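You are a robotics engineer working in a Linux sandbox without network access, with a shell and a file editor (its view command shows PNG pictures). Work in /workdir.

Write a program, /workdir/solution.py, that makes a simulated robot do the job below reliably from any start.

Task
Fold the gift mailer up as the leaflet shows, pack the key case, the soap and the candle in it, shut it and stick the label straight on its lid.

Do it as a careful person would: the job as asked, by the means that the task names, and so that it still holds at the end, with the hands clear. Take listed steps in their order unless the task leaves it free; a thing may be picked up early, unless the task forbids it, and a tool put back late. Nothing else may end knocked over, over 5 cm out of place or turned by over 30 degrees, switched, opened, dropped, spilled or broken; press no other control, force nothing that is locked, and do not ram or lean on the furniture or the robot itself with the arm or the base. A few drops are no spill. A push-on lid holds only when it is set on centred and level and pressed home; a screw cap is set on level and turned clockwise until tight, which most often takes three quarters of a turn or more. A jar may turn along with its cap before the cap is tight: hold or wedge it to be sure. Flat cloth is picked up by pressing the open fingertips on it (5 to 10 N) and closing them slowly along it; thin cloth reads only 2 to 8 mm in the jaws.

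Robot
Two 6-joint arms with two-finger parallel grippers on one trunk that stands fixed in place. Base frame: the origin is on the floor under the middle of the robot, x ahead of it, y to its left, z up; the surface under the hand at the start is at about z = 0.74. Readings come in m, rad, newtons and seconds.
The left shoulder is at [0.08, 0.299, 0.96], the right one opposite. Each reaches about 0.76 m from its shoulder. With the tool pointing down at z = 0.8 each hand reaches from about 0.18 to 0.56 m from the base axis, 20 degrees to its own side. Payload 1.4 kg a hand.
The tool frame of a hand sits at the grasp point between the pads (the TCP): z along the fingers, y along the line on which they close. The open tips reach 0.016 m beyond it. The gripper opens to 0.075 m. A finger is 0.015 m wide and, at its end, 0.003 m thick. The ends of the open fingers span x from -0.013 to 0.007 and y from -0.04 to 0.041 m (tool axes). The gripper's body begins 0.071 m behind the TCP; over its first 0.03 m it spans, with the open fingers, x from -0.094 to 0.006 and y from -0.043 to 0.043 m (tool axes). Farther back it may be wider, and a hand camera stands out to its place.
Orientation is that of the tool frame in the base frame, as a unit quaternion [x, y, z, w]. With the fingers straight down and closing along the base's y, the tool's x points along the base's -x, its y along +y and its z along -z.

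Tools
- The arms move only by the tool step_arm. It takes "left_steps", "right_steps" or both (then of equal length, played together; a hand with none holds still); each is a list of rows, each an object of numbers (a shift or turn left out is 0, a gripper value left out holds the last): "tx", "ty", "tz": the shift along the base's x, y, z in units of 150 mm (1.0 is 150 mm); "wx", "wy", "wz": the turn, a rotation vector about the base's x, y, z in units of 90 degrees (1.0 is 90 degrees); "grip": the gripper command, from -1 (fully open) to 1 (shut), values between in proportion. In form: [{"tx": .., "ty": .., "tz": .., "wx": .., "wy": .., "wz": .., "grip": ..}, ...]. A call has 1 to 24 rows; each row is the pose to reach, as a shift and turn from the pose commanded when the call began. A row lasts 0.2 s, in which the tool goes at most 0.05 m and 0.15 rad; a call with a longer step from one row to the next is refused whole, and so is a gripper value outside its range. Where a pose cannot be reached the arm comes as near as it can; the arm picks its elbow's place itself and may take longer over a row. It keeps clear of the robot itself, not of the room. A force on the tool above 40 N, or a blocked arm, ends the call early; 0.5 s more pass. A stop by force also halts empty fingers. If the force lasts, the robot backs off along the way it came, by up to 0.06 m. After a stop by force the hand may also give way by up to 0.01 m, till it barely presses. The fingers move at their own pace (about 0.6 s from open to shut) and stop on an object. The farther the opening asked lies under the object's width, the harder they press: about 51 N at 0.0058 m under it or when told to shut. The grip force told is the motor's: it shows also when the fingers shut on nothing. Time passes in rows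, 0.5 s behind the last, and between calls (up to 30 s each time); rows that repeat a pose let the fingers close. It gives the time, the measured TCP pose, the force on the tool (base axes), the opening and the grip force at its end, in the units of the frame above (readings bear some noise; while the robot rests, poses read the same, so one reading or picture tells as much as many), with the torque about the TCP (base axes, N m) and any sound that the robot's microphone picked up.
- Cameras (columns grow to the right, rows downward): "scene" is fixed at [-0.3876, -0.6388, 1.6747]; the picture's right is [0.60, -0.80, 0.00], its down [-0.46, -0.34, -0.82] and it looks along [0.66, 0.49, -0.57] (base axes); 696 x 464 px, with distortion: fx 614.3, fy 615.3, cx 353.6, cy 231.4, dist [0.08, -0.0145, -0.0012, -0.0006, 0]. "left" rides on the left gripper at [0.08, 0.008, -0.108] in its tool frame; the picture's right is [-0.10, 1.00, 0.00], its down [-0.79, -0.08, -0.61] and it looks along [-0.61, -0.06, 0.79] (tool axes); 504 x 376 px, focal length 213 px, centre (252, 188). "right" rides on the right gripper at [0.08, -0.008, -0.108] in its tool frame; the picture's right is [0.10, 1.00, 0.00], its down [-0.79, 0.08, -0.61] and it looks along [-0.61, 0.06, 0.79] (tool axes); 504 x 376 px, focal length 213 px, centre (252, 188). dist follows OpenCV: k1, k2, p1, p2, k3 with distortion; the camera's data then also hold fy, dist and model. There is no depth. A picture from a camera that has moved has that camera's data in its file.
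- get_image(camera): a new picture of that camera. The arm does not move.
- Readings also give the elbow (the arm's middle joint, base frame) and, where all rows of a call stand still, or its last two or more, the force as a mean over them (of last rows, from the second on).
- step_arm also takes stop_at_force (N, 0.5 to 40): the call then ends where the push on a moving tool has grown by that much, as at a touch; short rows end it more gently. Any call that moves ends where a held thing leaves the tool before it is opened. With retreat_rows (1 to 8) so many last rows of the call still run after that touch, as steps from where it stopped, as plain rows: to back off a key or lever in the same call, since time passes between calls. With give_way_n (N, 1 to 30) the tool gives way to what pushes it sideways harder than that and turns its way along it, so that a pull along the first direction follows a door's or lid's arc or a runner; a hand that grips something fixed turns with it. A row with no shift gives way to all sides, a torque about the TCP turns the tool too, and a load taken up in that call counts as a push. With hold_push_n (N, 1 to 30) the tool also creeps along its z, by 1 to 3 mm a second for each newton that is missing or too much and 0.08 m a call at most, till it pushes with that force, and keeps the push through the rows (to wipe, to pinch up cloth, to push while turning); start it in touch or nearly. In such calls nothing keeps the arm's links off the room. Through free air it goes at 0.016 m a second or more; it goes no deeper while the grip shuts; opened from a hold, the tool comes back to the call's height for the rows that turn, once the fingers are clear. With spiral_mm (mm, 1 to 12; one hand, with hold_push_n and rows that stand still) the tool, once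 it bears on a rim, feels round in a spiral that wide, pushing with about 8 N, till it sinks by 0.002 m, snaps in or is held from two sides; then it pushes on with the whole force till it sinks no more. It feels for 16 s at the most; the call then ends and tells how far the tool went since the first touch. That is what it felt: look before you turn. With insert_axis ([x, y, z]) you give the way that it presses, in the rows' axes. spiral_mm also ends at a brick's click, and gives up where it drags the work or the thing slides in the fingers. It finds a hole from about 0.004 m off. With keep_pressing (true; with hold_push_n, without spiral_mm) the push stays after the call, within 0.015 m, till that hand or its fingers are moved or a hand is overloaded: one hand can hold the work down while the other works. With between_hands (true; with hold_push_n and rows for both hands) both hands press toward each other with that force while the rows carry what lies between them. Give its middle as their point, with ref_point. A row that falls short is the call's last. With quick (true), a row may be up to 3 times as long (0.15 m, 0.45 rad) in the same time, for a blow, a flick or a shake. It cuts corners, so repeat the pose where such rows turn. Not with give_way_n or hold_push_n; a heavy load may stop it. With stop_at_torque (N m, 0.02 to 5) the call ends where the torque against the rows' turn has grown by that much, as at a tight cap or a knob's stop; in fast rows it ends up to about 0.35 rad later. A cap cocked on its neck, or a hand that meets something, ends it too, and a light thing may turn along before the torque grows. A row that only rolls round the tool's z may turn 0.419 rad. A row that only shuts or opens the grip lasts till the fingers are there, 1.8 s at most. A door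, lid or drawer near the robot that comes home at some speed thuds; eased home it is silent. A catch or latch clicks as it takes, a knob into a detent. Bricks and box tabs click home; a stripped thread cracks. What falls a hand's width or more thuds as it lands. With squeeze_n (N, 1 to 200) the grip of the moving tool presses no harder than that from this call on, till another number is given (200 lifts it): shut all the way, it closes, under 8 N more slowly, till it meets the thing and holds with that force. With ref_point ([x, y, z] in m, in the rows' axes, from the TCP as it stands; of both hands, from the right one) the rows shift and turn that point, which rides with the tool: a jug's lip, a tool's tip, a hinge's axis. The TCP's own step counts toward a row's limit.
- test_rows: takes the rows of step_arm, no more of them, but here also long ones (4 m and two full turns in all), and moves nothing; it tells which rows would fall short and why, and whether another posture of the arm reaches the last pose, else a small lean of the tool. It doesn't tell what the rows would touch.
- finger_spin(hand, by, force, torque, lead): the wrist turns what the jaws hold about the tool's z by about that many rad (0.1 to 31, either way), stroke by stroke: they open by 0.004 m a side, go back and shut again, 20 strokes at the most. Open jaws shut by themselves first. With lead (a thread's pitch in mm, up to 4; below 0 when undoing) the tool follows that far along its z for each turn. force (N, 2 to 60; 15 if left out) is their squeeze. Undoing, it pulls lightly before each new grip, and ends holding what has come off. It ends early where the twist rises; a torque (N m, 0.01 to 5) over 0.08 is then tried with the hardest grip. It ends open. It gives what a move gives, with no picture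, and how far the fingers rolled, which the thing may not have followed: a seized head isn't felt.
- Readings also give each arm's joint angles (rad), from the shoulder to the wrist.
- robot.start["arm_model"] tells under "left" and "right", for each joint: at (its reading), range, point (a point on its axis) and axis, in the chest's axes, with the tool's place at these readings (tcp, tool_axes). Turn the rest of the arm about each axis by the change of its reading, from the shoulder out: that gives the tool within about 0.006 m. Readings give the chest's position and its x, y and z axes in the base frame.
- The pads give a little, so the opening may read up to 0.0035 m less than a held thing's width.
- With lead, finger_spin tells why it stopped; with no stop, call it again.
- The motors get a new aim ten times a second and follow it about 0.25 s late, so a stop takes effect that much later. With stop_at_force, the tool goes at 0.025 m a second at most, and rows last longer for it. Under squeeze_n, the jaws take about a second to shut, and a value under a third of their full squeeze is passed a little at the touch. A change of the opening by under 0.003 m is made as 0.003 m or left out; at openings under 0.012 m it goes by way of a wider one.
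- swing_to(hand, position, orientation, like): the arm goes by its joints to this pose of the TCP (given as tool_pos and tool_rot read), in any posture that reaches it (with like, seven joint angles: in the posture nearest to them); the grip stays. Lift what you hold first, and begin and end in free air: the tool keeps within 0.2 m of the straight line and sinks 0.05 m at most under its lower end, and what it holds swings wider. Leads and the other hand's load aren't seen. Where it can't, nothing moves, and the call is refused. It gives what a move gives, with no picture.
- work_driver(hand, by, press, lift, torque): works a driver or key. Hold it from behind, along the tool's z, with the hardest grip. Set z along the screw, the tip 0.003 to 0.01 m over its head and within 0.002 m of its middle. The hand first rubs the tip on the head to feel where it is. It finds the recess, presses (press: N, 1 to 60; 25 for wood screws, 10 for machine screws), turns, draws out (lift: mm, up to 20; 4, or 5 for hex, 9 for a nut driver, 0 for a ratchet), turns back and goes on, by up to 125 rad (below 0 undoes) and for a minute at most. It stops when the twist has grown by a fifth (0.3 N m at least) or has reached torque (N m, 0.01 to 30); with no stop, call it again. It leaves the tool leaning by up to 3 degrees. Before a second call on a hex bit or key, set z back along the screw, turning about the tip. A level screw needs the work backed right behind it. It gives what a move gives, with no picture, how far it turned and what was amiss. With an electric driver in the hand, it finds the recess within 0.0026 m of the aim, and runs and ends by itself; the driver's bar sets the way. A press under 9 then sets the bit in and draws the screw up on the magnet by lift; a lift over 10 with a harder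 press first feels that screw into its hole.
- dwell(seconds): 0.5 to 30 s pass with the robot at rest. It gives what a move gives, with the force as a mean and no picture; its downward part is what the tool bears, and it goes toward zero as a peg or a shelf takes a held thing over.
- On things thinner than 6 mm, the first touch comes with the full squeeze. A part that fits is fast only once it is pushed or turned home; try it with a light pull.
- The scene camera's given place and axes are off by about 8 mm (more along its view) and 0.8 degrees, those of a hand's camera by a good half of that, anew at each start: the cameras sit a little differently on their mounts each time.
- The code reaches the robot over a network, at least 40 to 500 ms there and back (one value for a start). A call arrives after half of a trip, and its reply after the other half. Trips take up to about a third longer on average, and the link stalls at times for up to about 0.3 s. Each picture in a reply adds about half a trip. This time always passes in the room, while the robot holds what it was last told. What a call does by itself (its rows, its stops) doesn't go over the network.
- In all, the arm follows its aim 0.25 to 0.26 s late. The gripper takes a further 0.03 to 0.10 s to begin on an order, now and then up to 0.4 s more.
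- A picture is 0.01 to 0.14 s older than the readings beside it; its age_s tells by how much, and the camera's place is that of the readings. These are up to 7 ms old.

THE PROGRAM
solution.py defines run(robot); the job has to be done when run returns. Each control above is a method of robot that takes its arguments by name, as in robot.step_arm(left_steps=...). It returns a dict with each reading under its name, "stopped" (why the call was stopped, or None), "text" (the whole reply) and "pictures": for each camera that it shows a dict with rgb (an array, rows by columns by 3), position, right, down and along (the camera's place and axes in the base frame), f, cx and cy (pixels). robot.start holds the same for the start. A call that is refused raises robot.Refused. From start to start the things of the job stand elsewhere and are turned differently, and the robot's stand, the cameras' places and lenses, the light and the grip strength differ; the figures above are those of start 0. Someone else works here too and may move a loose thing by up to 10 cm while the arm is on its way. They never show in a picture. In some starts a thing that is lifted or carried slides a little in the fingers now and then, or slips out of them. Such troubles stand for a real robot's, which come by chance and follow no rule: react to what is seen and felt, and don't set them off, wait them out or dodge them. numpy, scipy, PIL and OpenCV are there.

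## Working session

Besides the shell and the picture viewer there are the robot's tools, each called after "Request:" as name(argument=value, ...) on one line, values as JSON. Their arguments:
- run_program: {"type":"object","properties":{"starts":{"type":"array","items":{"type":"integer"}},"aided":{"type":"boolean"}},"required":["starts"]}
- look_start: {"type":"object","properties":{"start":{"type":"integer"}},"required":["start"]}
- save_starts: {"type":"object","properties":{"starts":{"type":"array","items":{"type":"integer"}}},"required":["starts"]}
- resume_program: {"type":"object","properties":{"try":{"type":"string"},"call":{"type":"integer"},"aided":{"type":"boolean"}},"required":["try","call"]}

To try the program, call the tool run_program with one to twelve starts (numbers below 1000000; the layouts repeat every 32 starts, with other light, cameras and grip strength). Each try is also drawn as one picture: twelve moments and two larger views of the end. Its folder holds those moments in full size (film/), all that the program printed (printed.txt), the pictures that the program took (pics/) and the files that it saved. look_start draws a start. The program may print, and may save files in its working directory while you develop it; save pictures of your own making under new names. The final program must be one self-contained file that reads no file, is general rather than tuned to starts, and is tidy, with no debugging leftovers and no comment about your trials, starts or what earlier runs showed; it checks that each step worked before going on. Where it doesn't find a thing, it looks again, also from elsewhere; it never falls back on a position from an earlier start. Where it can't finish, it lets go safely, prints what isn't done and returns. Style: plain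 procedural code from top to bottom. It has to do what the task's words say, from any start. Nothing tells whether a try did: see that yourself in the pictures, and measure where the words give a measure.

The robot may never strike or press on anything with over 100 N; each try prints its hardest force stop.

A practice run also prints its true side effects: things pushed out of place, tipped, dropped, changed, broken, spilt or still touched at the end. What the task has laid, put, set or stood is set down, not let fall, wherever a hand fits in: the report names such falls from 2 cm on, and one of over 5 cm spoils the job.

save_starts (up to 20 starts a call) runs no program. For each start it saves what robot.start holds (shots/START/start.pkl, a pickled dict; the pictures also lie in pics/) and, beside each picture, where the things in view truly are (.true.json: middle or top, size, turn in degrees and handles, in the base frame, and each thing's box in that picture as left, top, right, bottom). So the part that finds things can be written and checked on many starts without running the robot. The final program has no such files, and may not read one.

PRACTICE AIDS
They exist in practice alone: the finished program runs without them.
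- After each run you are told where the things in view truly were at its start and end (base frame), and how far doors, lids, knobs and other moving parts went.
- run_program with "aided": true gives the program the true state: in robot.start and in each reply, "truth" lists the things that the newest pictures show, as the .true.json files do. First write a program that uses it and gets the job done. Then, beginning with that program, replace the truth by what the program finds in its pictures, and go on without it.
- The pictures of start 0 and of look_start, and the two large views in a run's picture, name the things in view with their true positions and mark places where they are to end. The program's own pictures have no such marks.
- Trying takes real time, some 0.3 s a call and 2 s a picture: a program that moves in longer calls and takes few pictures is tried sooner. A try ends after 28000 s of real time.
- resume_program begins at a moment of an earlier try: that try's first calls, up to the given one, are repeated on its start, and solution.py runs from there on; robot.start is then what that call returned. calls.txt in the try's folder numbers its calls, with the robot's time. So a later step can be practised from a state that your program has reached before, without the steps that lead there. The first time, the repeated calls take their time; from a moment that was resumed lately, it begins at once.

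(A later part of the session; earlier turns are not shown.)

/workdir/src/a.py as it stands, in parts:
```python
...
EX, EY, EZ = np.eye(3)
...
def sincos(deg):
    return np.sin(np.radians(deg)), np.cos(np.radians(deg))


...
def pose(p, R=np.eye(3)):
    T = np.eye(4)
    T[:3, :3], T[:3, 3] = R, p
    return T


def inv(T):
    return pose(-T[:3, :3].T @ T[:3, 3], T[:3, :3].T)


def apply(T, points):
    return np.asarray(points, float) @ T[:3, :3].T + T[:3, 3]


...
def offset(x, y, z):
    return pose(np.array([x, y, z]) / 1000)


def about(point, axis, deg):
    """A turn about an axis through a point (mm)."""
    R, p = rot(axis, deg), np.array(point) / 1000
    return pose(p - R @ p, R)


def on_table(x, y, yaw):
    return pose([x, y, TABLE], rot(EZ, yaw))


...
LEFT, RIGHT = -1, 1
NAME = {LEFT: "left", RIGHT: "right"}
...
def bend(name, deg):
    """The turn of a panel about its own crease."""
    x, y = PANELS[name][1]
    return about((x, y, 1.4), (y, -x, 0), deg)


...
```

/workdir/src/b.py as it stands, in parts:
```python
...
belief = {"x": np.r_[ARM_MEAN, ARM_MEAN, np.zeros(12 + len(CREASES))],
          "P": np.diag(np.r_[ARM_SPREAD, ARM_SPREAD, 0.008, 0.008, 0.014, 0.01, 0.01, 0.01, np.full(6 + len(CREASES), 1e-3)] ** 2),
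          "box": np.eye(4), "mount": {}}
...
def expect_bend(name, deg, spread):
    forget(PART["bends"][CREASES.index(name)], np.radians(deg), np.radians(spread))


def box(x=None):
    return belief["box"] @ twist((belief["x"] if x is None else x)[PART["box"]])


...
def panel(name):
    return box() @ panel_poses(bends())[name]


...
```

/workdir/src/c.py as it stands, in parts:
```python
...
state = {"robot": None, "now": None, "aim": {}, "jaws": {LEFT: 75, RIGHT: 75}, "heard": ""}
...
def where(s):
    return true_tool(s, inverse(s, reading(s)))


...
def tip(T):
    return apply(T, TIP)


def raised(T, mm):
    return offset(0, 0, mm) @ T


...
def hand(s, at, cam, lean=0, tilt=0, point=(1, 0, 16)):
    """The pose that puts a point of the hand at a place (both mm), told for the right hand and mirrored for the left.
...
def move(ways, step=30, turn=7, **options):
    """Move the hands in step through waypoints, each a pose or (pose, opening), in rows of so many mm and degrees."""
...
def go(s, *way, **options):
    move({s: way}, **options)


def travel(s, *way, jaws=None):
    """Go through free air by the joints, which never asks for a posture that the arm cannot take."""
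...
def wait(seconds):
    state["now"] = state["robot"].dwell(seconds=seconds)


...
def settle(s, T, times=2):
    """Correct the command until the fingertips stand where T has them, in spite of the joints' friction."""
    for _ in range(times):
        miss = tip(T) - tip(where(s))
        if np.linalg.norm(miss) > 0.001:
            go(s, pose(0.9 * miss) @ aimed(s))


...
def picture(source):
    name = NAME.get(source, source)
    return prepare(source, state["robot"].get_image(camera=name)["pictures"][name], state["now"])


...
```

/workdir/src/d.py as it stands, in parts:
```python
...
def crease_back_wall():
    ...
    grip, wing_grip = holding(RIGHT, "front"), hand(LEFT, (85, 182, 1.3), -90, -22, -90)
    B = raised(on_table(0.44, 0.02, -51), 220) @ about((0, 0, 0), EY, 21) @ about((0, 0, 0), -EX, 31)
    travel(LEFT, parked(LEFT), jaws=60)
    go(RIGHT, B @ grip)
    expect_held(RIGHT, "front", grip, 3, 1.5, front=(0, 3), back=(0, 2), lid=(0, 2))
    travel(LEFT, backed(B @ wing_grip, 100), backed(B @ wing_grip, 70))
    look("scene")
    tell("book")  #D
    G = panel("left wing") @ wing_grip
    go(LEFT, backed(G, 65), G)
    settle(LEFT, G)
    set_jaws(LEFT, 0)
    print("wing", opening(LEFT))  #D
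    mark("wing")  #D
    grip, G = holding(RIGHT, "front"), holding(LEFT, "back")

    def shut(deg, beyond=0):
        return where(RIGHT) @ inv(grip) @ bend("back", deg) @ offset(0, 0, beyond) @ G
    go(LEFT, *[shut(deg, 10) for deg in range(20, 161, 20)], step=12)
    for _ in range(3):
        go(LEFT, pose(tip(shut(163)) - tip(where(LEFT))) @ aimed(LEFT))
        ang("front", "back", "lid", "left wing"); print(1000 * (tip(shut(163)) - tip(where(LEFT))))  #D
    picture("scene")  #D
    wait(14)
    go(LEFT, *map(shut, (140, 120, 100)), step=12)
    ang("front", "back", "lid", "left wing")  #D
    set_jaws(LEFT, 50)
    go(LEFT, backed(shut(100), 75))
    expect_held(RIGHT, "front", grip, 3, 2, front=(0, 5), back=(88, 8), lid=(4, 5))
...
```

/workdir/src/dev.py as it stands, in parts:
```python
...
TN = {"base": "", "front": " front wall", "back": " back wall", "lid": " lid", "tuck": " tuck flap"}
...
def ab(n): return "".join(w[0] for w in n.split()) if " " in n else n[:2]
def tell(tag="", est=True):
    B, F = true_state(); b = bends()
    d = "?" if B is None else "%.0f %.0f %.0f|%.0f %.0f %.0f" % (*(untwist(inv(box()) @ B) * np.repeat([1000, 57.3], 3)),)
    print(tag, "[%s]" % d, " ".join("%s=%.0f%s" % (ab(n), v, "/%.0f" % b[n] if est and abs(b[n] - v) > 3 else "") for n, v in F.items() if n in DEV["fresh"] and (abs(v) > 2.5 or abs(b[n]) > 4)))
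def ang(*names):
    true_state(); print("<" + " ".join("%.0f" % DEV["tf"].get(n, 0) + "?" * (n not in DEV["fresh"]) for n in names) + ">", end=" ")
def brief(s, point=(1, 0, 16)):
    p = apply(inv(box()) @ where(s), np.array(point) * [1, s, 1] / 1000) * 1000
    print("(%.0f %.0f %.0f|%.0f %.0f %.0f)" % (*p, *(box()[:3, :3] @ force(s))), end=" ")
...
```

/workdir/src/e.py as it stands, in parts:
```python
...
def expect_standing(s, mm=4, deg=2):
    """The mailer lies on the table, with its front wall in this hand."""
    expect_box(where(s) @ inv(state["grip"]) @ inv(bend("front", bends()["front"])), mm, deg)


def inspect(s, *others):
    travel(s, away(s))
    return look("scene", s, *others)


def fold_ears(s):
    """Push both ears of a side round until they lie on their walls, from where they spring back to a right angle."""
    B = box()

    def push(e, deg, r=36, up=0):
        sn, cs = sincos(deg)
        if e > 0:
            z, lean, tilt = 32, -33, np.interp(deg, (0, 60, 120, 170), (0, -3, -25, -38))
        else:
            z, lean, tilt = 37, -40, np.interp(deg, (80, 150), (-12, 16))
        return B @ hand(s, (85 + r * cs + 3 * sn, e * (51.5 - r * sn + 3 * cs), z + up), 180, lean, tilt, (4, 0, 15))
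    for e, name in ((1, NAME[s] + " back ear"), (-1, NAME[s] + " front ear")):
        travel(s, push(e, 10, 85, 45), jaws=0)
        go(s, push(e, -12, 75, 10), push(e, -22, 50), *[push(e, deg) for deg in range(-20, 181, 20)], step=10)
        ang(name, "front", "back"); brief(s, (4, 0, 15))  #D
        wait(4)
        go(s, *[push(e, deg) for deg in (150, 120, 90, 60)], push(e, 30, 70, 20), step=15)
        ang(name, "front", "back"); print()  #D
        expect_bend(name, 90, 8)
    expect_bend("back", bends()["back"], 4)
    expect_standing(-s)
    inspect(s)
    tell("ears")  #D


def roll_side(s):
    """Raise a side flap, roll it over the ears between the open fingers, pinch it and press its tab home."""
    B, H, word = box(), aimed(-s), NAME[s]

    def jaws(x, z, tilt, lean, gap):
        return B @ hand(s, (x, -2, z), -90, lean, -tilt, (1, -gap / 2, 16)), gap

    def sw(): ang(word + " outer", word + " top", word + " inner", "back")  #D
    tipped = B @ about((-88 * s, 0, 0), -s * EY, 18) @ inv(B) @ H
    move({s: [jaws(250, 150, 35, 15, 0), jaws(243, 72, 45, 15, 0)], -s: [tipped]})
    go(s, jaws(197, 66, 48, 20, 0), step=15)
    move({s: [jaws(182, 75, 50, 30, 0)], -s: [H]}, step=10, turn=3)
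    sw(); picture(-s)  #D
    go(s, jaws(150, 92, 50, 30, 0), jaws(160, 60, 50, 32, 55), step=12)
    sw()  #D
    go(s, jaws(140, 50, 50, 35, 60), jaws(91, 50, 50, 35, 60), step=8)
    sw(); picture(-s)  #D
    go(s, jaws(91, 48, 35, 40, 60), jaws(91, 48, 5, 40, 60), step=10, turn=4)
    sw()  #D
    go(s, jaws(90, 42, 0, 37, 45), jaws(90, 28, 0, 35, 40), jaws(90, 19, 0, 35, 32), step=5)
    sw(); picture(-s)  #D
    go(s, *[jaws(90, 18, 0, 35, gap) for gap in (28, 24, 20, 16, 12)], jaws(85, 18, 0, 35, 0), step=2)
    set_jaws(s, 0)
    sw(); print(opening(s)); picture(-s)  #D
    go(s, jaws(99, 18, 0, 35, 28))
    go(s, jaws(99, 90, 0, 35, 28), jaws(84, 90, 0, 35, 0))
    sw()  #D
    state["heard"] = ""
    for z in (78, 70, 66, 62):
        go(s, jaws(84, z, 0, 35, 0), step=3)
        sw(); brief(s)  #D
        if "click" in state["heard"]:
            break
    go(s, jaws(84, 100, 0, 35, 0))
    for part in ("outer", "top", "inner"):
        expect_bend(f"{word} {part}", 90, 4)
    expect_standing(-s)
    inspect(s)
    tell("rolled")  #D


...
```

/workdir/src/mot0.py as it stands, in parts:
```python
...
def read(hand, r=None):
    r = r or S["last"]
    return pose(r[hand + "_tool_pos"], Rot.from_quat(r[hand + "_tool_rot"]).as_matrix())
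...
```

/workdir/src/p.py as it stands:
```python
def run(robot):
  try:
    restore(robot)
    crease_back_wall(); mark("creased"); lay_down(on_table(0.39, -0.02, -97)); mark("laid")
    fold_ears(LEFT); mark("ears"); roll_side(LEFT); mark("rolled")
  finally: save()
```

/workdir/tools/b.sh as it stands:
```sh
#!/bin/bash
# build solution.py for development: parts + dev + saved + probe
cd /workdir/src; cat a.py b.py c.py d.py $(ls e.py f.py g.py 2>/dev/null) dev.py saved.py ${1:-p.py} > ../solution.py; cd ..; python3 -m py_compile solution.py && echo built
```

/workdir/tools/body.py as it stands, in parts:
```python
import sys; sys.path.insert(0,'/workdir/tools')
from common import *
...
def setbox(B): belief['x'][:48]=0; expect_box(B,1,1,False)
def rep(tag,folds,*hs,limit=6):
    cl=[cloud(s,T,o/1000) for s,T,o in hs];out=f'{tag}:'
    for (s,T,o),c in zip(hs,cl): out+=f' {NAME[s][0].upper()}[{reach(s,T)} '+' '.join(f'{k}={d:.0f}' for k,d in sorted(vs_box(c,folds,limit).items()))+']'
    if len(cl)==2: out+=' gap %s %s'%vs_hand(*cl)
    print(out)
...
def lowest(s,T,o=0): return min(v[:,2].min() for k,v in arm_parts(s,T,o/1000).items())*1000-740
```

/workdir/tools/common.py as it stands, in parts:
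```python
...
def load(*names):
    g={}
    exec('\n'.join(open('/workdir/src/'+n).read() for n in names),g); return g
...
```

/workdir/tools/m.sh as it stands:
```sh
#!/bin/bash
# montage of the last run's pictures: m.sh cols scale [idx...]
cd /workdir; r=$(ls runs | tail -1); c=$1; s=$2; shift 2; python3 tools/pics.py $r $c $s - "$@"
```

```bash
cd /workdir; cat > tmp/t.py <<'E'
import sys; sys.path.insert(0,'/workdir/tools')
from body import *
for s,B in ((-1,on_table(.39,-.02,-97)),(1,on_table(.39,.12,-80))):
  setbox(B);H=(-s,B@hand(-s,(50,-51.5,49),0,42,0),2);w=NAME[s]
  J=lambda x,z,tilt,lean,gap:(s,B@hand(s,(x,-2,z),-90,lean,-tilt,(1,-gap/2,16)),gap)
  F={'front':90,'back':88,'lid':6,w+' back ear':90,w+' front ear':90}
  T=B@about((-88*s,0,0),-s*EY,18);setbox(T)
  for p in ((250,150,35,15,0),(243,72,45,15,0),(197,66,48,20,0)): rep(f'{p} {lowest(*J(*p)[:2]):.0f} {lowest(-s,T@inv(B)@H[1]):.0f}',F,J(*p),(-s,T@inv(B)@H[1],2),limit=12)
  setbox(B)
  for p,o,t,i in (((182,75,50,30,0),35,5,5),((150,92,50,30,0),50,10,10),((160,60,50,32,55),60,15,15),((91,50,50,35,60),88,40,40),((91,48,35,40,60),88,50,50),((91,48,5,40,60),88,70,70),((90,28,0,35,40),88,75,75),((90,18,0,35,24),88,80,90),((85,18,0,35,9),90,90,90),((99,18,0,35,28),90,90,90),((99,90,0,35,28),90,90,90),((84,68,0,35,0),90,90,90)):
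    rep(f'{p}',{**F,w+' outer':o,w+' top':t,w+' inner':i},J(*p),H,limit=9)
E
python3 tmp/t.py | sed 's/f+\/front=0 f-\/front=0 tip+\/front=0 tip-\/front=0//; s/left //g; s/right //g; s/gap 999//; s/ [RL]\[ \]//' | cut -c1-200
```

```text
(250, 150, 35, 15, 0) 148 33: R[ f+/front=0 f+/front ear=8 f-/front=0 f-/front ear=8 tip+/front=0 tip-/front=0]  
(243, 72, 45, 15, 0) 69 33: R[ f+/front=0 f+/front ear=8 f-/front=0 f-/front ear=8 tip+/front=0 tip-/front=0]  
(197, 66, 48, 20, 0) 63 33: L[ f+/inner=12 f-/inner=0] R[ f+/front=0 f+/front ear=8 f-/front=0 f-/front ear=8 tip+/front=0 tip-/front=0]  
(182, 75, 50, 30, 0): L[ f+/inner=1 f-/inner=0 tip+/inner=0 tip-/inner=0] R[ f+/front=0 f+/front ear=8 f-/front=0 f-/front ear=8 tip+/front=0 tip-/front=0]  
(150, 92, 50, 30, 0): L[ f+/inner=5 f-/inner=1 tip+/inner=0 tip-/inner=0] R[ f+/front=0 f+/front ear=8 f-/front=0 f-/front ear=8 tip+/front=0 tip-/front=0]  
(160, 60, 50, 32, 55): L[ f-/inner=2 tip-/inner=0] R[ f+/front=0 f+/front ear=8 f-/front=0 f-/front ear=8 tip+/front=0 tip-/front=0]  
(91, 50, 50, 35, 60): L[ f+/outer=5 tip+/back ear=8 tip+/front ear=3 tip+/outer=0] R[ f+/front=0 f+/front ear=8 f-/front=0 f-/front ear=8 tip+/front=0 tip-/front=0]  
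(91, 48, 35, 40, 60): L[ f+/front ear=8 f+/outer=3 tip+/back ear=8 tip+/front ear=3 tip+/outer=0] R[ f+/front=0 f+/front ear=8 f-/front=0 f-/front ear=8 tip+/front=0 tip-/front=0] gap 74 f-/f-
(91, 48, 5, 40, 60): L[ f+/front ear=5 f+/inner=8 f+/outer=0 f+/top=2 tip+/back ear=6 tip+/front ear=4 tip+/inner=8 tip+/outer=0 tip+/top=2] R[ f+/front=0 f+/front ear=8 f-/front=0 f-/front ear=8 tip+
(90, 28, 0, 35, 40): L[ f+/back ear=4 f+/front ear=4 f+/inner=5 f+/outer=0 f+/top=0 f+/wing=6 f-/inner=8 f-/lid=6 tip+/back ear=4 tip+/front ear=4 tip+/outer=0 tip-/inner=3] R[ f+/front=0 f+/front ear
(90, 18, 0, 35, 24): L[ f+/front=7 f+/back ear=4 f+/front ear=4 f+/inner=5 f+/outer=0 f+/top=0 f+/wing=7 f-/front=4 f-/inner=6 f-/lid=7 rail/front=6 rail/front ear=7 rail/inner=4 rail/outer=5 rail/top
(85, 18, 0, 35, 9): L[ f+/front=4 f+/back ear=0 f+/front ear=0 f+/inner=2 f+/outer=0 f+/top=0 f+/wing=7 f-/front=4 f-/back ear=8 f-/front ear=8 f-/inner=4 f-/top=5 f-/wing=7 f-/lid=7 rail/front=6 rail
(99, 18, 0, 35, 28): L[ f+/wing=7 f-/front=4 f-/lid=7 rail/front=6 rail/front ear=7 rail/inner=5 rail/outer=5 rail/top=4] R[ f+/front=0 f+/front ear=8 f-/front=0 f-/front ear=8 tip+/front=0 tip-/front
(99, 90, 0, 35, 28): L[ f-/tuck=2] R[ f+/front=0 f+/front ear=8 f-/front=0 f-/front ear=8 tip+/front=0 tip-/front=0] gap 60 rail/f-
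(84, 68, 0, 35, 0): L[ f+/inner=4 f+/outer=4 f+/top=3 f+/wing=9 f+/lid=7 f-/inner=4 f-/outer=5 f-/top=3 f-/wing=7 f-/lid=3 f-/tuck=7 tip+/inner=1 tip+/outer=0 tip+/top=0 tip-/inner=0 tip-/outer=3 tip-
(250, 150, 35, 15, 0) 148 33: L[ f+/front=0 f+/front ear=8 f-/front=0 f-/front ear=8 tip+/front=0 tip-/front=0]  
(243, 72, 45, 15, 0) 69 33: L[ f+/front=0 f+/front ear=8 f-/front=0 f-/front ear=8 tip+/front=0 tip-/front=0]  
(197, 66, 48, 20, 0) 63 33: R[ f+/inner=0 f-/inner=12] L[ f+/front=0 f+/front ear=8 f-/front=0 f-/front ear=8 tip+/front=0 tip-/front=0]  
(182, 75, 50, 30, 0): R[ f+/inner=0 f-/inner=1 tip+/inner=0 tip-/inner=0] L[ f+/front=0 f+/front ear=8 f-/front=0 f-/front ear=8 tip+/front=0 tip-/front=0]  
(150, 92, 50, 30, 0): R[ f+/inner=1 f-/inner=5 tip+/inner=0 tip-/inner=0] L[ f+/front=0 f+/front ear=8 f-/front=0 f-/front ear=8 tip+/front=0 tip-/front=0]  
(160, 60, 50, 32, 55): R[ f+/inner=2 tip+/inner=0] L[ f+/front=0 f+/front ear=8 f-/front=0 f-/front ear=8 tip+/front=0 tip-/front=0]  
(91, 50, 50, 35, 60): R[ f-/outer=5 tip-/back ear=8 tip-/front ear=3 tip-/outer=0] L[ f+/front=0 f+/front ear=8 f-/front=0 f-/front ear=8 tip+/front=0 tip-/front=0]  
(91, 48, 35, 40, 60): R[ f-/front ear=8 f-/outer=3 tip-/back ear=8 tip-/front ear=3 tip-/outer=0] L[ f+/front=0 f+/front ear=8 f-/front=0 f-/front ear=8 tip+/front=0 tip-/front=0] gap 74 f+/f+
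(91, 48, 5, 40, 60): R[ f-/front ear=5 f-/inner=8 f-/outer=0 f-/top=2 tip-/back ear=6 tip-/front ear=4 tip-/inner=8 tip-/outer=0 tip-/top=3] L[ f+/front=0 f+/front ear=8 f-/front=0 f-/front ear=8 tip+
(90, 28, 0, 35, 40): R[ f+/lid=6 f+/inner=8 f-/back ear=4 f-/front ear=4 f-/inner=5 f-/outer=0 f-/top=0 f-/wing=6 tip+/inner=3 tip-/back ear=4 tip-/front ear=4 tip-/outer=0] L[ f+/front=0 f+/front ear
(90, 18, 0, 35, 24): R[ f+/front=4 f+/lid=7 f+/inner=6 f-/front=7 f-/back ear=4 f-/front ear=4 f-/inner=5 f-/outer=0 f-/top=0 f-/wing=7 rail/front=6 rail/front ear=7 rail/inner=4 rail/outer=5 rail/top
(85, 18, 0, 35, 9): R[ f+/front=4 f+/lid=7 f+/back ear=8 f+/front ear=8 f+/inner=4 f+/top=5 f+/wing=7 f-/front=4 f-/back ear=0 f-/front ear=0 f-/inner=2 f-/outer=0 f-/top=0 f-/wing=7 rail/front=6 rail
(99, 18, 0, 35, 28): R[ f+/front=4 f+/lid=7 f-/wing=7 rail/front=6 rail/front ear=7 rail/inner=5 rail/outer=5 rail/top=4] L[ f+/front=0 f+/front ear=8 f-/front=0 f-/front ear=8 tip+/front=0 tip-/front
(99, 90, 0, 35, 28): R[ f+/tuck=2] L[ f+/front=0 f+/front ear=8 f-/front=0 f-/front ear=8 tip+/front=0 tip-/front=0] gap 60 rail/f-
(84, 68, 0, 35, 0): R[ f+/lid=3 f+/inner=4 f+/outer=5 f+/top=3 f+/wing=7 f+/tuck=7 f-/lid=7 f-/inner=4 f-/outer=4 f-/top=3 f-/wing=9 tip+/inner=0 tip+/outer=3 tip+/top=0 tip-/inner=1 tip-/outer=0 tip-
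```

```bash
cd /workdir; sed -i 's/jaws(197, 66, 48, 20, 0)/jaws(199, 63, 48, 20, 0)/; s/jaws(90, 19, 0, 35, 32)/jaws(90, 21, 0, 35, 32)/; s/jaws(90, 18, 0, 35, gap)/jaws(90, 20, 0, 35, gap)/; s/jaws(85, 18, 0, 35, 0)/jaws(85, 20, 0, 35, 0)/; s/jaws(99, 18, 0, 35, 28)/jaws(99, 20, 0, 35, 28)/; s/jaws(99, 90, 0, 35, 28), jaws(84, 90, 0, 35, 0)/jaws(99, 45, 0, 40, 28), jaws(99, 90, 0, 45, 28), jaws(84, 90, 0, 45, 0)/; s/jaws(84, z, 0, 35, 0)/jaws(84, z, 0, 45, 0)/; s/jaws(84, 100, 0, 35, 0)/jaws(84, 100, 0, 45, 0)/' src/e.py; tools/b.sh; python3 tools/dry.py
```

```text
built
dry done
```

Request:
resume_program(try="038_start9", call=43, aided=true)

```text
start 9: the program ran to its end; ended at 221 s after 72 calls; force stops 0; side effects: gift box front is still touched; picture: runs/039_start9/film.png
truly, at the start (base frame, m): gift mailer middle [0.353, 0.012, 0.741], turned -91.0 degrees; key case middle [0.653, 0.314, 0.748], turned 112.0 degrees; gift mailer inside top [0.357, 0.012, 0.743], turned -91.0 degrees; soap middle [0.425, 0.365, 0.748], turned 13.0 degrees; candle middle [0.485, 0.252, 0.749], turned -59.0 degrees; label middle [0.29, -0.354, 0.815], turned -105.0 degrees; label feeder middle [0.327, -0.364, 0.777], turned -105.0 degrees; gift mailer left inner wall middle [0.359, 0.21, 0.741], turned to -0.0 degrees (shut 90.0, open 0.0); gift mailer left wall top middle [0.358, 0.173, 0.741], turned to -0.0 degrees (shut 90.0, open 0.0); gift mailer left outer wall middle [0.357, 0.135, 0.741], turned to -0.0 degrees (shut 90.0, open 0.0); gift mailer left front ear middle [0.272, 0.122, 0.741], turned to -0.0 degrees (shut 90.0, open 0.0); gift mailer left back ear middle [0.441, 0.118, 0.741], turned to 0.0 degrees (shut 90.0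, open 0.0); gift mailer front wall middle [0.268, 0.014, 0.741], turned to 0.0 degrees (shut 90.0, open 0.0); gift mailer left lid wing middle [0.526, 0.11, 0.741], turned to 0.0 degrees (shut 90.0, open 0.0); gift mailer back wall middle [0.44, 0.01, 0.741], turned to -0.0 degrees (shut 90.0, open 0.0); gift mailer right inner wall middle [0.348, -0.186, 0.741], turned to -0.0 degrees (shut 90.0, open 0.0)
truly, at the end (base frame, m): gift mailer middle [0.393, -0.011, 0.741], turned -96.0 degrees; key case middle [0.653, 0.314, 0.748], turned 112.0 degrees; gift mailer inside top [0.397, -0.012, 0.743], turned -96.0 degrees; soap middle [0.425, 0.365, 0.748], turned 13.0 degrees; candle middle [0.485, 0.252, 0.749], turned -59.0 degrees; label middle [0.29, -0.354, 0.815], turned -105.0 degrees; gift mailer right front ear middle [0.331, -0.113, 0.775], turned to 1.3 degrees (shut 90.0, open 0.0); gift mailer front wall middle [0.342, -0.006, 0.776], turned to 90.1 degrees (shut 90.0, open 0.0); gift mailer right outer wall middle [0.38, -0.133, 0.742], turned to 0.4 degrees (shut 90.0, open 0.0); gift mailer right wall top middle [0.376, -0.171, 0.742], turned to 1.1 degrees (shut 90.0, open 0.0); gift mailer right back ear middle [0.447, -0.125, 0.772], turned to -10.3 degrees (shut 90.0, open 0.0); gift mailer back wall middle [0.455, -0.018, 0.775], turned to 72.9 degrees (shut 90.0, open 0.0); gift mailer right lid wing middle [0.462, -0.121, 0.856], turned to 1.1 degrees (shut 90.0, open 0.0); gift mailer left front ear middle [0.374, 0.076, 0.774], turned to 90.9 degrees (shut 90.0, open 0.0); gift mailer lid middle [0.473, -0.02, 0.857], turned to 7.8 degrees (shut 90.0, open 0.0); gift mailer right inner wall middle [0.373, -0.208, 0.743], turned to 0.4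 degrees (shut 90.0, open 0.0)
truly, parts that move: gift mailer left inner wall turns from 90 (shut) to 0 (open) degrees: -0 at the start, -2.7 to 12.3 on the way, 0.5 at the end; gift mailer left wall top turns from 90 (shut) to 0 (open) degrees: -0 at the start, -2.5 to 12 on the way, 1.1 at the end; gift mailer left outer wall turns from 90 (shut) to 0 (open) degrees: -0 at the start, -1.7 to 12.8 on the way, 0.7 at the end; gift mailer left front ear turns from 90 (shut) to 0 (open) degrees: -0 at the start, -0.1 to 170.4 on the way, 90.9 at the end; gift mailer left back ear turns from 90 (shut) to 0 (open) degrees: 0 at the start, -31 to 135.4 on the way, 77.5 at the end; gift mailer front wall turns from 90 (shut) to 0 (open) degrees: 0 at the start, -2.6 to 91.9 on the way, 90.1 at the end; gift mailer left lid wing turns from 90 (shut) to 0 (open) degrees: 0 at the start, 0 to 7.6 on the way, 6.6 at the end; gift mailer back wall turns from 90 (shut) to 0 (open) degrees: -0 at the start, -0 to 106.6 on the way, 72.9 at the end
book [-2 -2 -2|0 0 -0] 
wing 2.0
MARK wing 51
<4 107? 23 7> [-7.5 -5.1 -6.4]
<2 107? 24 7> [-2.4 -2.7 -2.7]
<1 107? 24 8> [ 0.6 -1.7 -1. ]
<-3 95 8 0> creased [-3 -6 -1|1 0 0] fr=-2 lbe=-15/-4
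MARK creased 65
laid [-1 -4 1|0 0 0] fr=90 ba=74 rbe=-10/-3 li=9
MARK laid 77
<133 92 67> (-52 49 29|3 0 2) <78 92 67?> 
<170 91 67> (-49 -44 36|-0 -5 -2) <99 91 67?> 
ears [-1 -4 0|0 -0 0] lfe=99/90 fr=91 ba=67 rbe=-10/-6 li=8
MARK ears 91
<2 1 0 72?> <2 1 0 72?> <2 1 0? 73> <2 1 0? 73> <2 1 0? 73> <1 1 0 73> 2.0
<1 1 0? 73?> <1 1 0? 73> (-85 -2 78|2 1 0) <1 1 0? 73> (-84 -2 70|-0 1 1) <1 1 0? 73> (-84 -2 66|0 1 1) <1 1 0? 73> (-85 -2 62|-1 -1 -0) rolled [-2 -2 0|-1 0 -1] lfe=91 fr=90 ba=73 rbe=-10 li=8
MARK rolled 115
```

```bash
cd /workdir; tools/m.sh 4 0.75; python3 - <<'E'
import sys; sys.path.insert(0,'/workdir/tools')
from common import *
g=load('a.py','b.py','c.py','dev.py');np.set_printoptions(precision=1)
L,M,n0=pickle.load(open('/workdir/runs/039_start9/log.pkl','rb'))
for i in range(51-n0,63-n0):
    t={k['name']:k for k in L[i][1].get('truth',[])}
    seen=[n for n in g['TN'] if 'gift mailer'+g['TN'][n] in t]
    F={n:t['gift mailer'+g['TN'][n]].get('now',0) for n in seen}
    best=[]
    for b in np.arange(0,181,1.):
        P=g['panel_poses']({**F,'back':b})
        A=np.array([g['apply'](P[n],[g['TC'][n][0]/1000,g['TC'][n][1]/1000,0.0013]) for n in seen]);B=np.array([t['gift mailer'+g['TN'][n]]['centre'] for n in seen])
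        R,r=g['Rotation'].align_vectors(B-B.mean(0),A-A.mean(0));best.append((float(round(r*1000,1)),float(b)))
    print(n0+i+1,L[i][0],min(best),{g['ab'](n):v for n,v in F.items() if abs(v)>2.5},L[i][1].get('left_wrist_force'))
E
```

```text
14 pictures
52 step_arm (1.7, 107.0) {'ba': 106.6, 'li': 4.6} [3.9, 1.1, 1.7]
53 step_arm (1.5, 140.0) {'fr': 5.4, 'li': 20.7, 'lbe': -5.8, 'lw': 5.3} [0.6, 5.5, 1.2]
54 step_arm (1.7, 142.0) {'fr': 3.8, 'li': 22.9, 'lbe': -10.1, 'lw': 6.6} [5.1, 4.3, 4.1]
55 step_arm (1.9, 145.0) {'li': 23.8, 'lbe': -15.3, 'lw': 7.4} [5.4, 5.6, 5.5]
56 step_arm (1.9, 146.0) {'li': 24.2, 'lbe': -19.3, 'lw': 7.6} [3.4, 8.7, 4.6]
57 get_image (1.4, 146.0) {'li': 24.2, 'lbe': -20.0, 'lw': 7.6} None
58 dwell (1.3, 149.0) {'li': 22.8, 'lbe': -31.0, 'lw': 6.9} [3.4, 5.3, 3.9]
59 step_arm (1.7, 95.0) {'fr': -2.6, 'ba': 95.4, 'li': 8.0, 'lbe': -15.1} [-4.0, 1.2, -2.4]
60 step_arm (1.7, 86.0) {'fr': -2.6, 'ba': 86.4, 'li': 8.2, 'lbe': -15.1} [0.8, -0.5, 0.4]
61 step_arm (4.2, 85.0) {'lbe': -15.1} [3.4, 0.0, 1.1]
62 get_image (4.6, 85.0) {'lbe': -15.1} None
63 get_image (3.9, 85.0) {'lbe': -15.1} None
```

View /workdir/tmp/m.png

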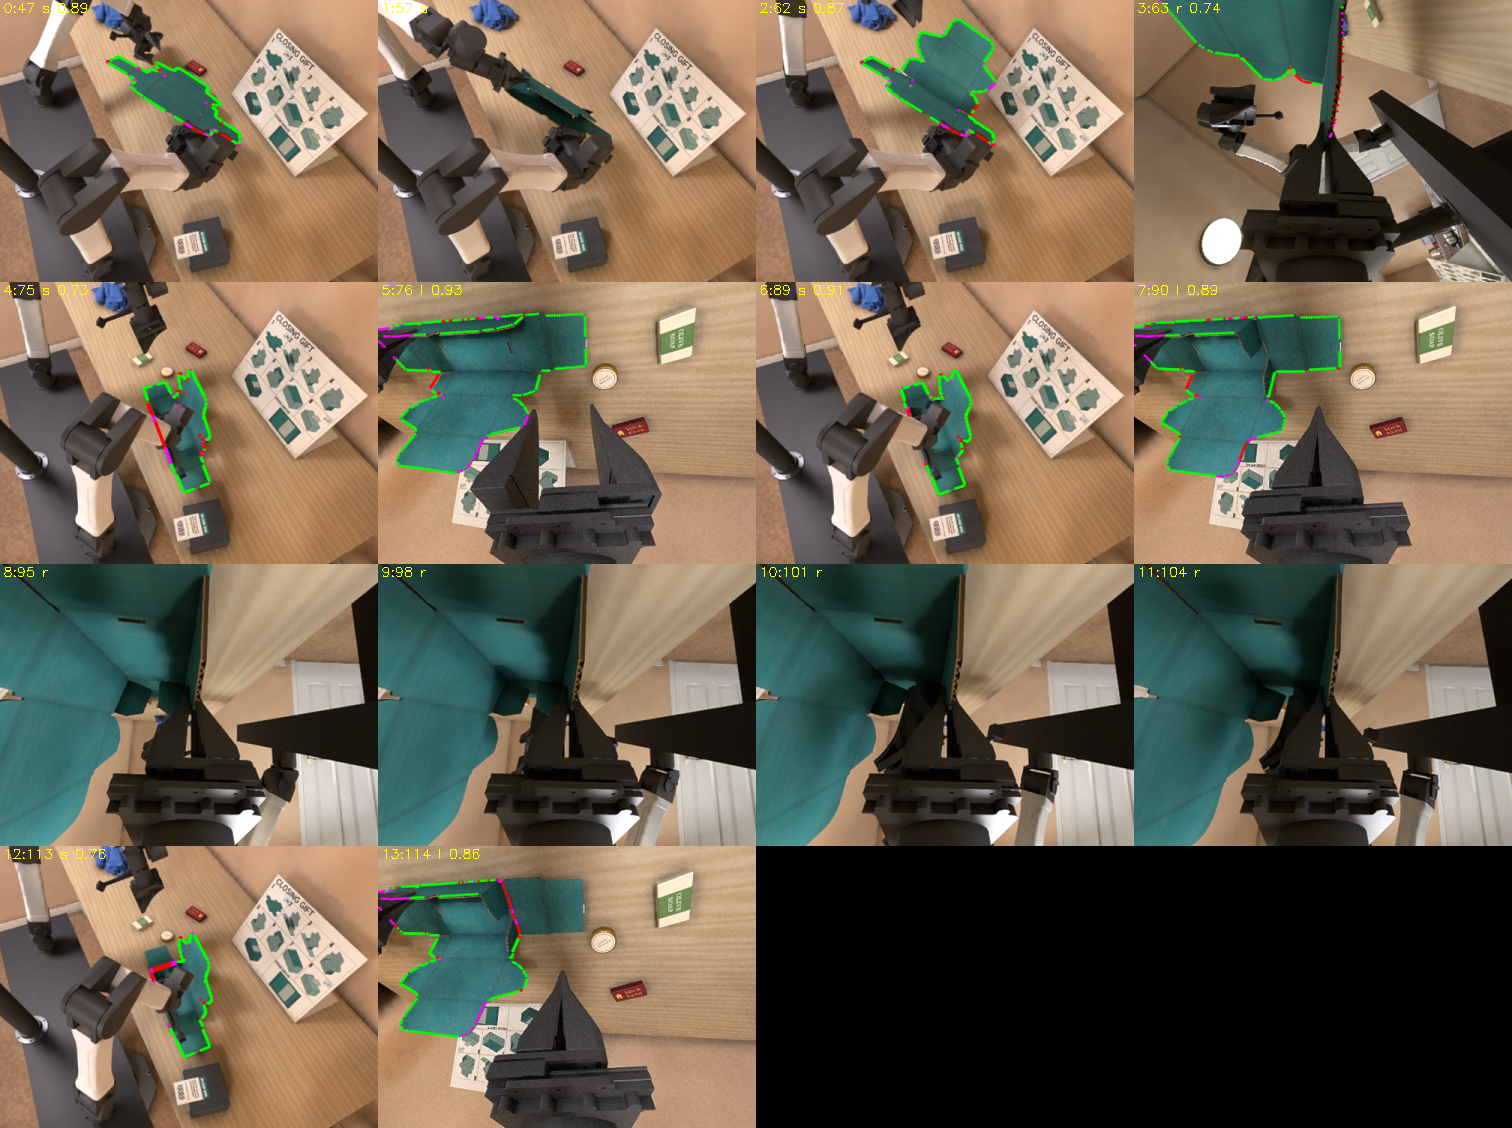

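```bash
cd /workdir; cat > tools/tr.py <<'E'
# tr.py RUN mark from to panel... : true panel centres and tips in the frame of the box believed at that mark
import sys; sys.path.insert(0,'/workdir/tools')
from common import *
g=load('a.py','b.py','c.py','d.py','dev.py');np.set_printoptions(precision=0);globals().update({k:v for k,v in g.items() if not k.startswith('__')})
L,M,n0=pickle.load(open(glob.glob(f'/workdir/runs/{sys.argv[1]}*')[0]+'/log.pkl','rb'))
st,b,d=M[sys.argv[2]][1];belief.update(b);B=box();by={ab(n) if n!='base' else 'B':n for n in TN};by['lid']='lid';by['li']='left inner'
for i in range(int(sys.argv[3]),int(sys.argv[4])+1):
    r=L[i-1-n0][1];state['now']=r;t={k['name']:k for k in r.get('truth',[])};o=''
    for a in sys.argv[5:]:
        k=t.get('gift mailer'+TN[by[a]]) if a in by else next((v for n,v in t.items() if n.startswith(a)),None)
        o+=f' {a}:'+(str(1000*apply(inv(B)@d['D'],k['centre']))+str(k.get('now','')) if k else '?')
    print(i,L[i-1-n0][0][:4],o,*[f"{NAME[s][0].upper()}{1000*apply(inv(B),tip(where(s)))}" for s in NAME if NAME[s]+'_tool_pos' in r])
E
python3 tools/tr.py 039 ears 91 96 li lo B fr ri
```

```text
91 dwel  li:? lo:? B:[-1. -4.  1.] fr:[ -1. -55.  36.]91.3 ri:[196.  -4.   4.]0.1 L[-229.  -26.  197.] R[ 50. -52.  46.]
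92 step  li:[-192.  -10.   50.]0.5 lo:[-119.   -9.   39.]-0.0 B:[ 3. -6. 21.] fr:[  9. -56.  55.]90.4 ri:? L[-244.   -1.   74.] R[ 62. -51.  59.]
93 step  li:[-192.  -11.   50.]0.5 lo:[-119.   -9.   39.]-0.0 B:[ 4. -6. 21.] fr:[ 10. -56.  55.]90.4 ri:? L[-199.   -0.   63.] R[ 62. -51.  58.]
94 step  li:[-209.   -7.    2.]0.5 lo:[-133.   -5.    1.]1.9 B:[-11.  -0.   4.] fr:[-10. -53.  39.]89.6 ri:? L[-182.   -3.   76.] R[ 41. -49.  51.]
95 get_  li:[-209.   -7.    2.]0.5 lo:[-133.   -5.    1.]1.9 B:[-11.  -0.   4.] fr:[-10. -53.  39.]89.6 ri:?
96 step  li:[-209.   -7.    2.]0.5 lo:[-133.   -5.    1.]1.9 B:[-11.  -0.   4.] fr:[-10. -53.  39.]89.6 ri:? L[-143.   -3.   81.] R[ 41. -49.  51.]
```

```bash
cd /workdir; python3 - <<'E'
s=open('src/d.py').read()
s=s.replace('shut(163)','shut(173)').replace('for _ in range(3):\n        go(LEFT, pose(tip(shut','for _ in range(2):\n        go(LEFT, pose(tip(shut').replace('range(20, 161, 20)], step=12)','range(21, 170, 21)], step=12)')
open('src/d.py','w').write(s)
s=open('src/e.py').read()
a=s.index('def fold_ears');b=s.index('def roll_side')
s=s[:a]+'''def nudge_back_wall(s):
    """Push the standing lid forward from behind, so that the back wall comes to rest as upright as its crease lets it."""
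    def at(x, y, z):
        return box() @ hand(s, (x, y, z), 180, -35)
    go(s, at(175, 60, 110), at(175, 125, 120), at(105, 125, 120), at(105, 75, 120))
    go(s, at(105, 42, 120), at(105, 65, 120), step=8)
    go(s, at(175, 65, 150))
    expect_bend("back", 86, 4)


def fold_ears(s, loose):
    """Push both ears of a side round until they lie on their walls, from where they spring back to a right angle."""
    B = box()

    def push(e, deg, r=34, up=0):
        sn, cs = sincos(deg)
        if e > 0:
            z, lean, tilt = 32, -33, np.interp(deg, (0, 60, 120, 170), (0, -3, -25, -36))
            wall = about((0, 51.5, 0), -EX, np.interp(deg, (60, 170), (2, 22 if loose else 7)))
        else:
            z, lean, tilt, wall = 37, -40, np.interp(deg, (80, 150), (-12, 16)), np.eye(4)
        return B @ wall @ hand(s, (85 + r * cs + 3 * sn, e * (51.5 - r * sn + 3 * cs), z + up), 180, lean, tilt, (4, 0, 15))
    for e, name in ((-1, NAME[s] + " front ear"), (1, NAME[s] + " back ear")):
        travel(s, push(e, 10, 85, 45 if e < 0 else 15), jaws=0)
        go(s, push(e, -25, 75, 5), push(e, -45, 50), *[push(e, deg) for deg in range(-30 - 10 * e, 181, 20)], step=10)
        ang(name, "front", "back"); brief(s, (4, 0, 15))  #D
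        wait(2)
        go(s, *[push(e, deg) for deg in (150, 120, 90, 60)], push(e, 30, 70, 10), step=15)
        ang(name, "front", "back"); print()  #D
        expect_bend(name, 92, 8)
    if loose:
        nudge_back_wall(s)
    expect_standing(-s)
    inspect(s)
    tell("ears")  #D


'''+s[b:]
a=s.index('    tipped = ');b=s.index('    sw(); picture(-s)  #D')
s=s[:a]+'''    def lifted(z, front):
        return B @ offset(0, 0.25 * z, z) @ bend("front", front) @ state["grip"]
    rest = 50 if loose else 86
    move({s: [jaws(275, 170, 30, 15, 0), jaws(265, 85, 45, 15, 0)], -s: [lifted(25, (rest + 80) / 2), lifted(110, rest)]})
    go(s, jaws(203, 82, 48, 15, 0), step=20)
    picture("scene")  #D
    move({s: [jaws(200, 55, 50, 22, 0), jaws(184, 72, 50, 30, 0)], -s: [lifted(25, (rest + 80) / 2), H]}, step=10, turn=3)
    settle(-s, raised(H, -2))
'''+s[b:]
s=s.replace('def roll_side(s):','def roll_side(s, loose):')
open('src/e.py','w').write(s)
E
sed -i 's/fold_ears(LEFT)/fold_ears(LEFT, True)/; s/roll_side(LEFT)/roll_side(LEFT, True)/' src/p.py; tools/b.sh; python3 tools/dry.py
```

```text
built
line 901 1 slack 0.05 row 7/7 wrist x=0.211    | move({s: [jaws(275, 170, 30, 15, 0), jaws(265, 85, 45, 15, 0)], -s: [lifted(25, (rest + 80
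line 904 1 slack 0.07 row 1/17 wrist x=0.214    | move({s: [jaws(200, 55, 50, 22, 0), jaws(184, 72, 50, 30, 0)], -s: [lifted(25, (rest + 80)
dry done
```

```bash
cd /workdir; sed -i 's/offset(0, 0.25 \* z, z)/offset(0, 0.35 * z, z)/; s/jaws(275, 170, 30, 15, 0), jaws(265, 85, 45, 15, 0)\]/jaws(275, 170, 30, 15, 0), jaws(265, 85, 45, 15, 0, 35)]/; s/jaws(203, 82, 48, 15, 0)/jaws(203, 82, 48, 15, 0, 35)/; s/def jaws(x, z, tilt, lean, gap):/def jaws(x, z, tilt, lean, gap, y=-2):/; s/hand(s, (x, -2, z), -90/hand(s, (x, y, z), -90/; s/jaws(200, 55, 50, 22, 0)/jaws(200, 45, 50, 22, 0, 5)/' src/e.py; tools/b.sh; python3 tools/dry.py
```

```text
built
dry done
```

Request:
resume_program(try="038_start9", call=43, aided=true)

```text
start 9: the program ran to its end; ended at 229 s after 75 calls; force stops 0; side effects: gift box front is still touched; picture: runs/040_start9/film.png
truly, at the start (base frame, m): gift mailer middle [0.353, 0.012, 0.741], turned -91.0 degrees; key case middle [0.653, 0.314, 0.748], turned 112.0 degrees; gift mailer inside top [0.357, 0.012, 0.743], turned -91.0 degrees; soap middle [0.425, 0.365, 0.748], turned 13.0 degrees; candle middle [0.485, 0.252, 0.749], turned -59.0 degrees; label middle [0.29, -0.354, 0.815], turned -105.0 degrees; label feeder middle [0.327, -0.364, 0.777], turned -105.0 degrees; gift mailer left inner wall middle [0.359, 0.21, 0.741], turned to -0.0 degrees (shut 90.0, open 0.0); gift mailer left wall top middle [0.358, 0.173, 0.741], turned to -0.0 degrees (shut 90.0, open 0.0); gift mailer left outer wall middle [0.357, 0.135, 0.741], turned to -0.0 degrees (shut 90.0, open 0.0); gift mailer left front ear middle [0.272, 0.122, 0.741], turned to -0.0 degrees (shut 90.0, open 0.0); gift mailer left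 back ear middle [0.441, 0.118, 0.741], turned to 0.0 degrees (shut 90.0, open 0.0); gift mailer front wall middle [0.268, 0.014, 0.741], turned to 0.0 degrees (shut 90.0, open 0.0); gift mailer left lid wing middle [0.526, 0.11, 0.741], turned to 0.0 degrees (shut 90.0, open 0.0); gift mailer back wall middle [0.44, 0.01, 0.741], turned to -0.0 degrees (shut 90.0, open 0.0); gift mailer right inner wall middle [0.348, -0.186, 0.741], turned to -0.0 degrees (shut 90.0, open 0.0)
truly, at the end (base frame, m): gift mailer middle [0.393, -0.012, 0.741], turned -97.0 degrees; key case middle [0.653, 0.314, 0.748], turned 112.0 degrees; gift mailer inside top [0.397, -0.013, 0.743], turned -97.0 degrees; soap middle [0.425, 0.365, 0.748], turned 13.0 degrees; candle middle [0.485, 0.252, 0.749], turned -59.0 degrees; label middle [0.29, -0.354, 0.815], turned -105.0 degrees; gift mailer right front ear middle [0.329, -0.113, 0.774], turned to 1.2 degrees (shut 90.0, open 0.0); gift mailer front wall middle [0.34, -0.006, 0.776], turned to 88.3 degrees (shut 90.0, open 0.0); gift mailer right outer wall middle [0.379, -0.134, 0.742], turned to 0.5 degrees (shut 90.0, open 0.0); gift mailer right wall top middle [0.374, -0.172, 0.742], turned to 0.1 degrees (shut 90.0, open 0.0); gift mailer back wall middle [0.454, -0.019, 0.775], turned to 72.1 degrees (shut 90.0, open 0.0); gift mailer right back ear middle [0.448, -0.126, 0.771], turned to -17.0 degrees (shut 90.0, open 0.0); gift mailer right lid wing middle [0.453, -0.122, 0.856], turned to 1.1 degrees (shut 90.0, open 0.0); gift mailer left front ear middle [0.373, 0.076, 0.775], turned to 89.7 degrees (shut 90.0, open 0.0); gift mailer lid middle [0.465, -0.021, 0.857], turned to 17.2 degrees (shut 90.0, open 0.0);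 gift mailer right inner wall middle [0.37, -0.209, 0.742], turned to 0.1 degrees (shut 90.0, open 0.0)
truly, parts that move: gift mailer left inner wall turns from 90 (shut) to 0 (open) degrees: -0 at the start, -1.6 to 13.3 on the way, 0.4 at the end; gift mailer left wall top turns from 90 (shut) to 0 (open) degrees: -0 at the start, -1.6 to 138.5 on the way, 77.9 at the end; gift mailer left outer wall turns from 90 (shut) to 0 (open) degrees: -0 at the start, -1.5 to 10.2 on the way, 0.8 at the end; gift mailer left front ear turns from 90 (shut) to 0 (open) degrees: -0 at the start, -2.9 to 171.1 on the way, 89.7 at the end; gift mailer left back ear turns from 90 (shut) to 0 (open) degrees: 0 at the start, -58.5 to 44.7 on the way, 9.4 at the end; gift mailer front wall turns from 90 (shut) to 0 (open) degrees: 0 at the start, -7.8 to 89.8 on the way, 88.3 at the end; gift mailer left lid wing turns from 90 (shut) to 0 (open) degrees: 0 at the start, 0 to 21.2 on the way, 8.2 at the end; gift mailer back wall turns from 90 (shut) to 0 (open) degrees: -0 at the start, -0 to 95.2 on the way, 72.1 at the end
book [-2 -1 -3|1 0 -0] 
wing 2.0
MARK wing 51
<-4 92? 39 7> [-10.6  -8.4  -3.5]
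<-6 92? 41 7> [-4.  -6.6  0. ]
<-2 92 11 0> creased [-4 -2 -3|0 -0 0] fr=-2 lbe=-30/-1 li=14
MARK creased 64
laid [1 -6 1|-0 0 0] fr=88 ba=78 rbe=-17/-1 li=14
MARK laid 74
<171 88 78> (-52 -44 35|0 -3 -1) <96 88 78?> 
<44 90 90> (-63 73 29|13 -3 4) <17 90 90?> 
ears [1 -5 -0|0 -0 0] lfe=96/92 fr=90 ba=95/87 rbe=-17/-0 li=17
MARK ears 91
<10 42 13 68> <6 75 9 68?> <6 136 8 71> <3 138 8 72> <1 78 0 72> <1 78 0 72> 2.0
<1 78 0 72?> <1 78 0 72?> (-84 -1 78|-0 1 1) <1 78 0 72> (-85 -1 71|1 0 1) <1 78 0 72> (-85 -2 66|1 1 0) <1 78 0 72> (-84 -3 61|-2 -3 -1) NOFIT 116
rolled [-0 -4 0|0 0 0] lfe=90 fr=88 ba=72/76 rbe=-17/2 li=17/12
MARK rolled 118
```

```bash
cd /workdir; python3 tools/tr.py 040 laid 79 90 lbe ba lw lid | cut -c1-170; cat > tmp/t.py <<'E'
import sys; sys.path.insert(0,'/workdir/tools')
from body import *
s=-1;B=on_table(.39,-.02,-97);setbox(B);H=(-s,B@hand(-s,(50,-51.5,49),0,42,0),2)
def push(deg,r=34,T=((0,60,120,170),(0,-3,-25,-36))):
    sn,cs=sincos(deg);wall=about((0,51.5,0),-EX,np.interp(deg,(60,170),(2,22)))
    return B@wall@hand(s,(85+r*cs+3*sn,51.5-r*sn+3*cs,32),180,-33,np.interp(deg,*T),(4,0,15))
for T,lid,wing in ((((0,60,120,170),(0,-3,-25,-36)),14,8),(((-45,0,60,120,170),(-10,-12,-14,-26,-36)),10,7)):
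  for a,b in ((-40,80),(-20,90),(0,92),(20,92),(40,92),(60,92),(80,90),(100,85),(130,78),(170,70)):
    rep(f'{a} {lowest(s,push(a,T=T)):.0f}',{'front':90,'back':b,'lid':lid,'left wing':wing,'left front ear':92,'left back ear':a},(s,push(a,T=T),0),H,limit=12)
E
python3 tmp/t.py | sed 's/R\[.*\]//; s/left //g; s/[a-z]*[+-]\/back ear=[0-9]*//g'
```

```text
79 step  lbe:[-106.   61.   32.]-18.2 ba:? lw:[-101.   59.  118.]0.1 lid:? L[-149.  -18.   43.] R[ 53. -53.  46.]
80 step  lbe:[-105.   62.   32.]-18.2 ba:? lw:[-101.   59.  118.]0.1 lid:? L[-170.   39.   44.] R[ 53. -53.  46.]
81 step  lbe:[-106.   31.   33.]20.5 ba:? lw:[-101.   12.  114.]0.1 lid:? L[-103.   39.   31.] R[ 52. -55.  47.]
82 step  lbe:[-79.  52.  34.]44.0 ba:[24. 54. 36.]90.4 lw:[-80.  42. 113.]20.9 lid:? L[-65.  73.  27.] R[ 60. -53.  46.]
83 dwel  lbe:[-79.  52.  34.]44.7 ba:[24. 54. 36.]90.4 lw:[-80.  42. 112.]21.2 lid:? L[-65.  73.  27.] R[ 60. -53.  46.]
84 step  lbe:[-102.   32.   33.]16.8 ba:? lw:[-97.  13. 113.]8.3 lid:? L[-147.   18.   39.] R[ 56. -58.  46.]
85 step  lbe:[-102.   33.   33.]16.8 ba:[ 5. 39. 36.]95.2 lw:[-97.  14. 113.]8.3 lid:[  5.  17. 116.]17.1 L[-106.   77.  122.] R[ 56. -57.  46.]
86 step  lbe:[-102.   33.   33.]16.8 ba:[ 5. 39. 36.]95.2 lw:[-97.  14. 113.]8.2 lid:[  5.  17. 116.]17.1 L[-105.   66.  121.] R[ 56. -57.  46.]
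87 step  lbe:? ba:[ 5. 40. 36.]95.2 lw:[-97.  14. 113.]8.2 lid:[  5.  18. 116.]17.1 L[-176.   66.  151.] R[ 55. -57.  46.]
88 step  lbe:? ba:[ 5. 40. 36.]95.2 lw:? lid:[  5.  18. 116.]17.1 L[-224.  -23.  198.] R[ 55. -57.  46.]
89 get_  lbe:? ba:[ 5. 40. 36.]95.2 lw:? lid:[  5.  18. 116.]17.1
90 get_  lbe:? ba:[ 5. 40. 36.]95.2 lw:? lid:[  5.  18. 116.]17.1
-40 25: L[    ]  gap 999 
-20 26: L[    ]  gap 999 
0 26: L[    ]  gap 999 
20 27: L[    ]  gap 999 
40 27: L[    ]  gap 999 
60 27: L[    ]  gap 999 
80 29: L[ camera/tuck=6   f-/wing=6 rail/wing=4  ]  gap 999 
100 31: L[   f-/wing=9 rail/wing=0  ]  gap 999 
130 31: L[   rail/wing=0  ]  gap 79 camera/f-
170 26: L[ f+/back=4  f-/back=2  f-/wing=9 motor/wing=9 rail/wing=0 tip+/back=3  tip-/back=1 ]  gap 69 camera/rail
-40 25: L[    ]  gap 999 
-20 25: L[    ]  gap 999 
0 25: L[    ]  gap 999 
20 26: L[    ]  gap 999 
40 26: L[    ]  gap 999 
60 26: L[    ]  gap 999 
80 28: L[   f-/wing=9 rail/wing=3  ]  gap 999 
100 30: L[   rail/wing=0  ]  gap 999 
130 31: L[   rail/wing=0  ]  gap 78 camera/f-
170 26: L[ f+/back=4  f-/back=2  f-/wing=11 rail/wing=0 tip+/back=3  tip-/back=1 ]  gap 69 camera/rail
```

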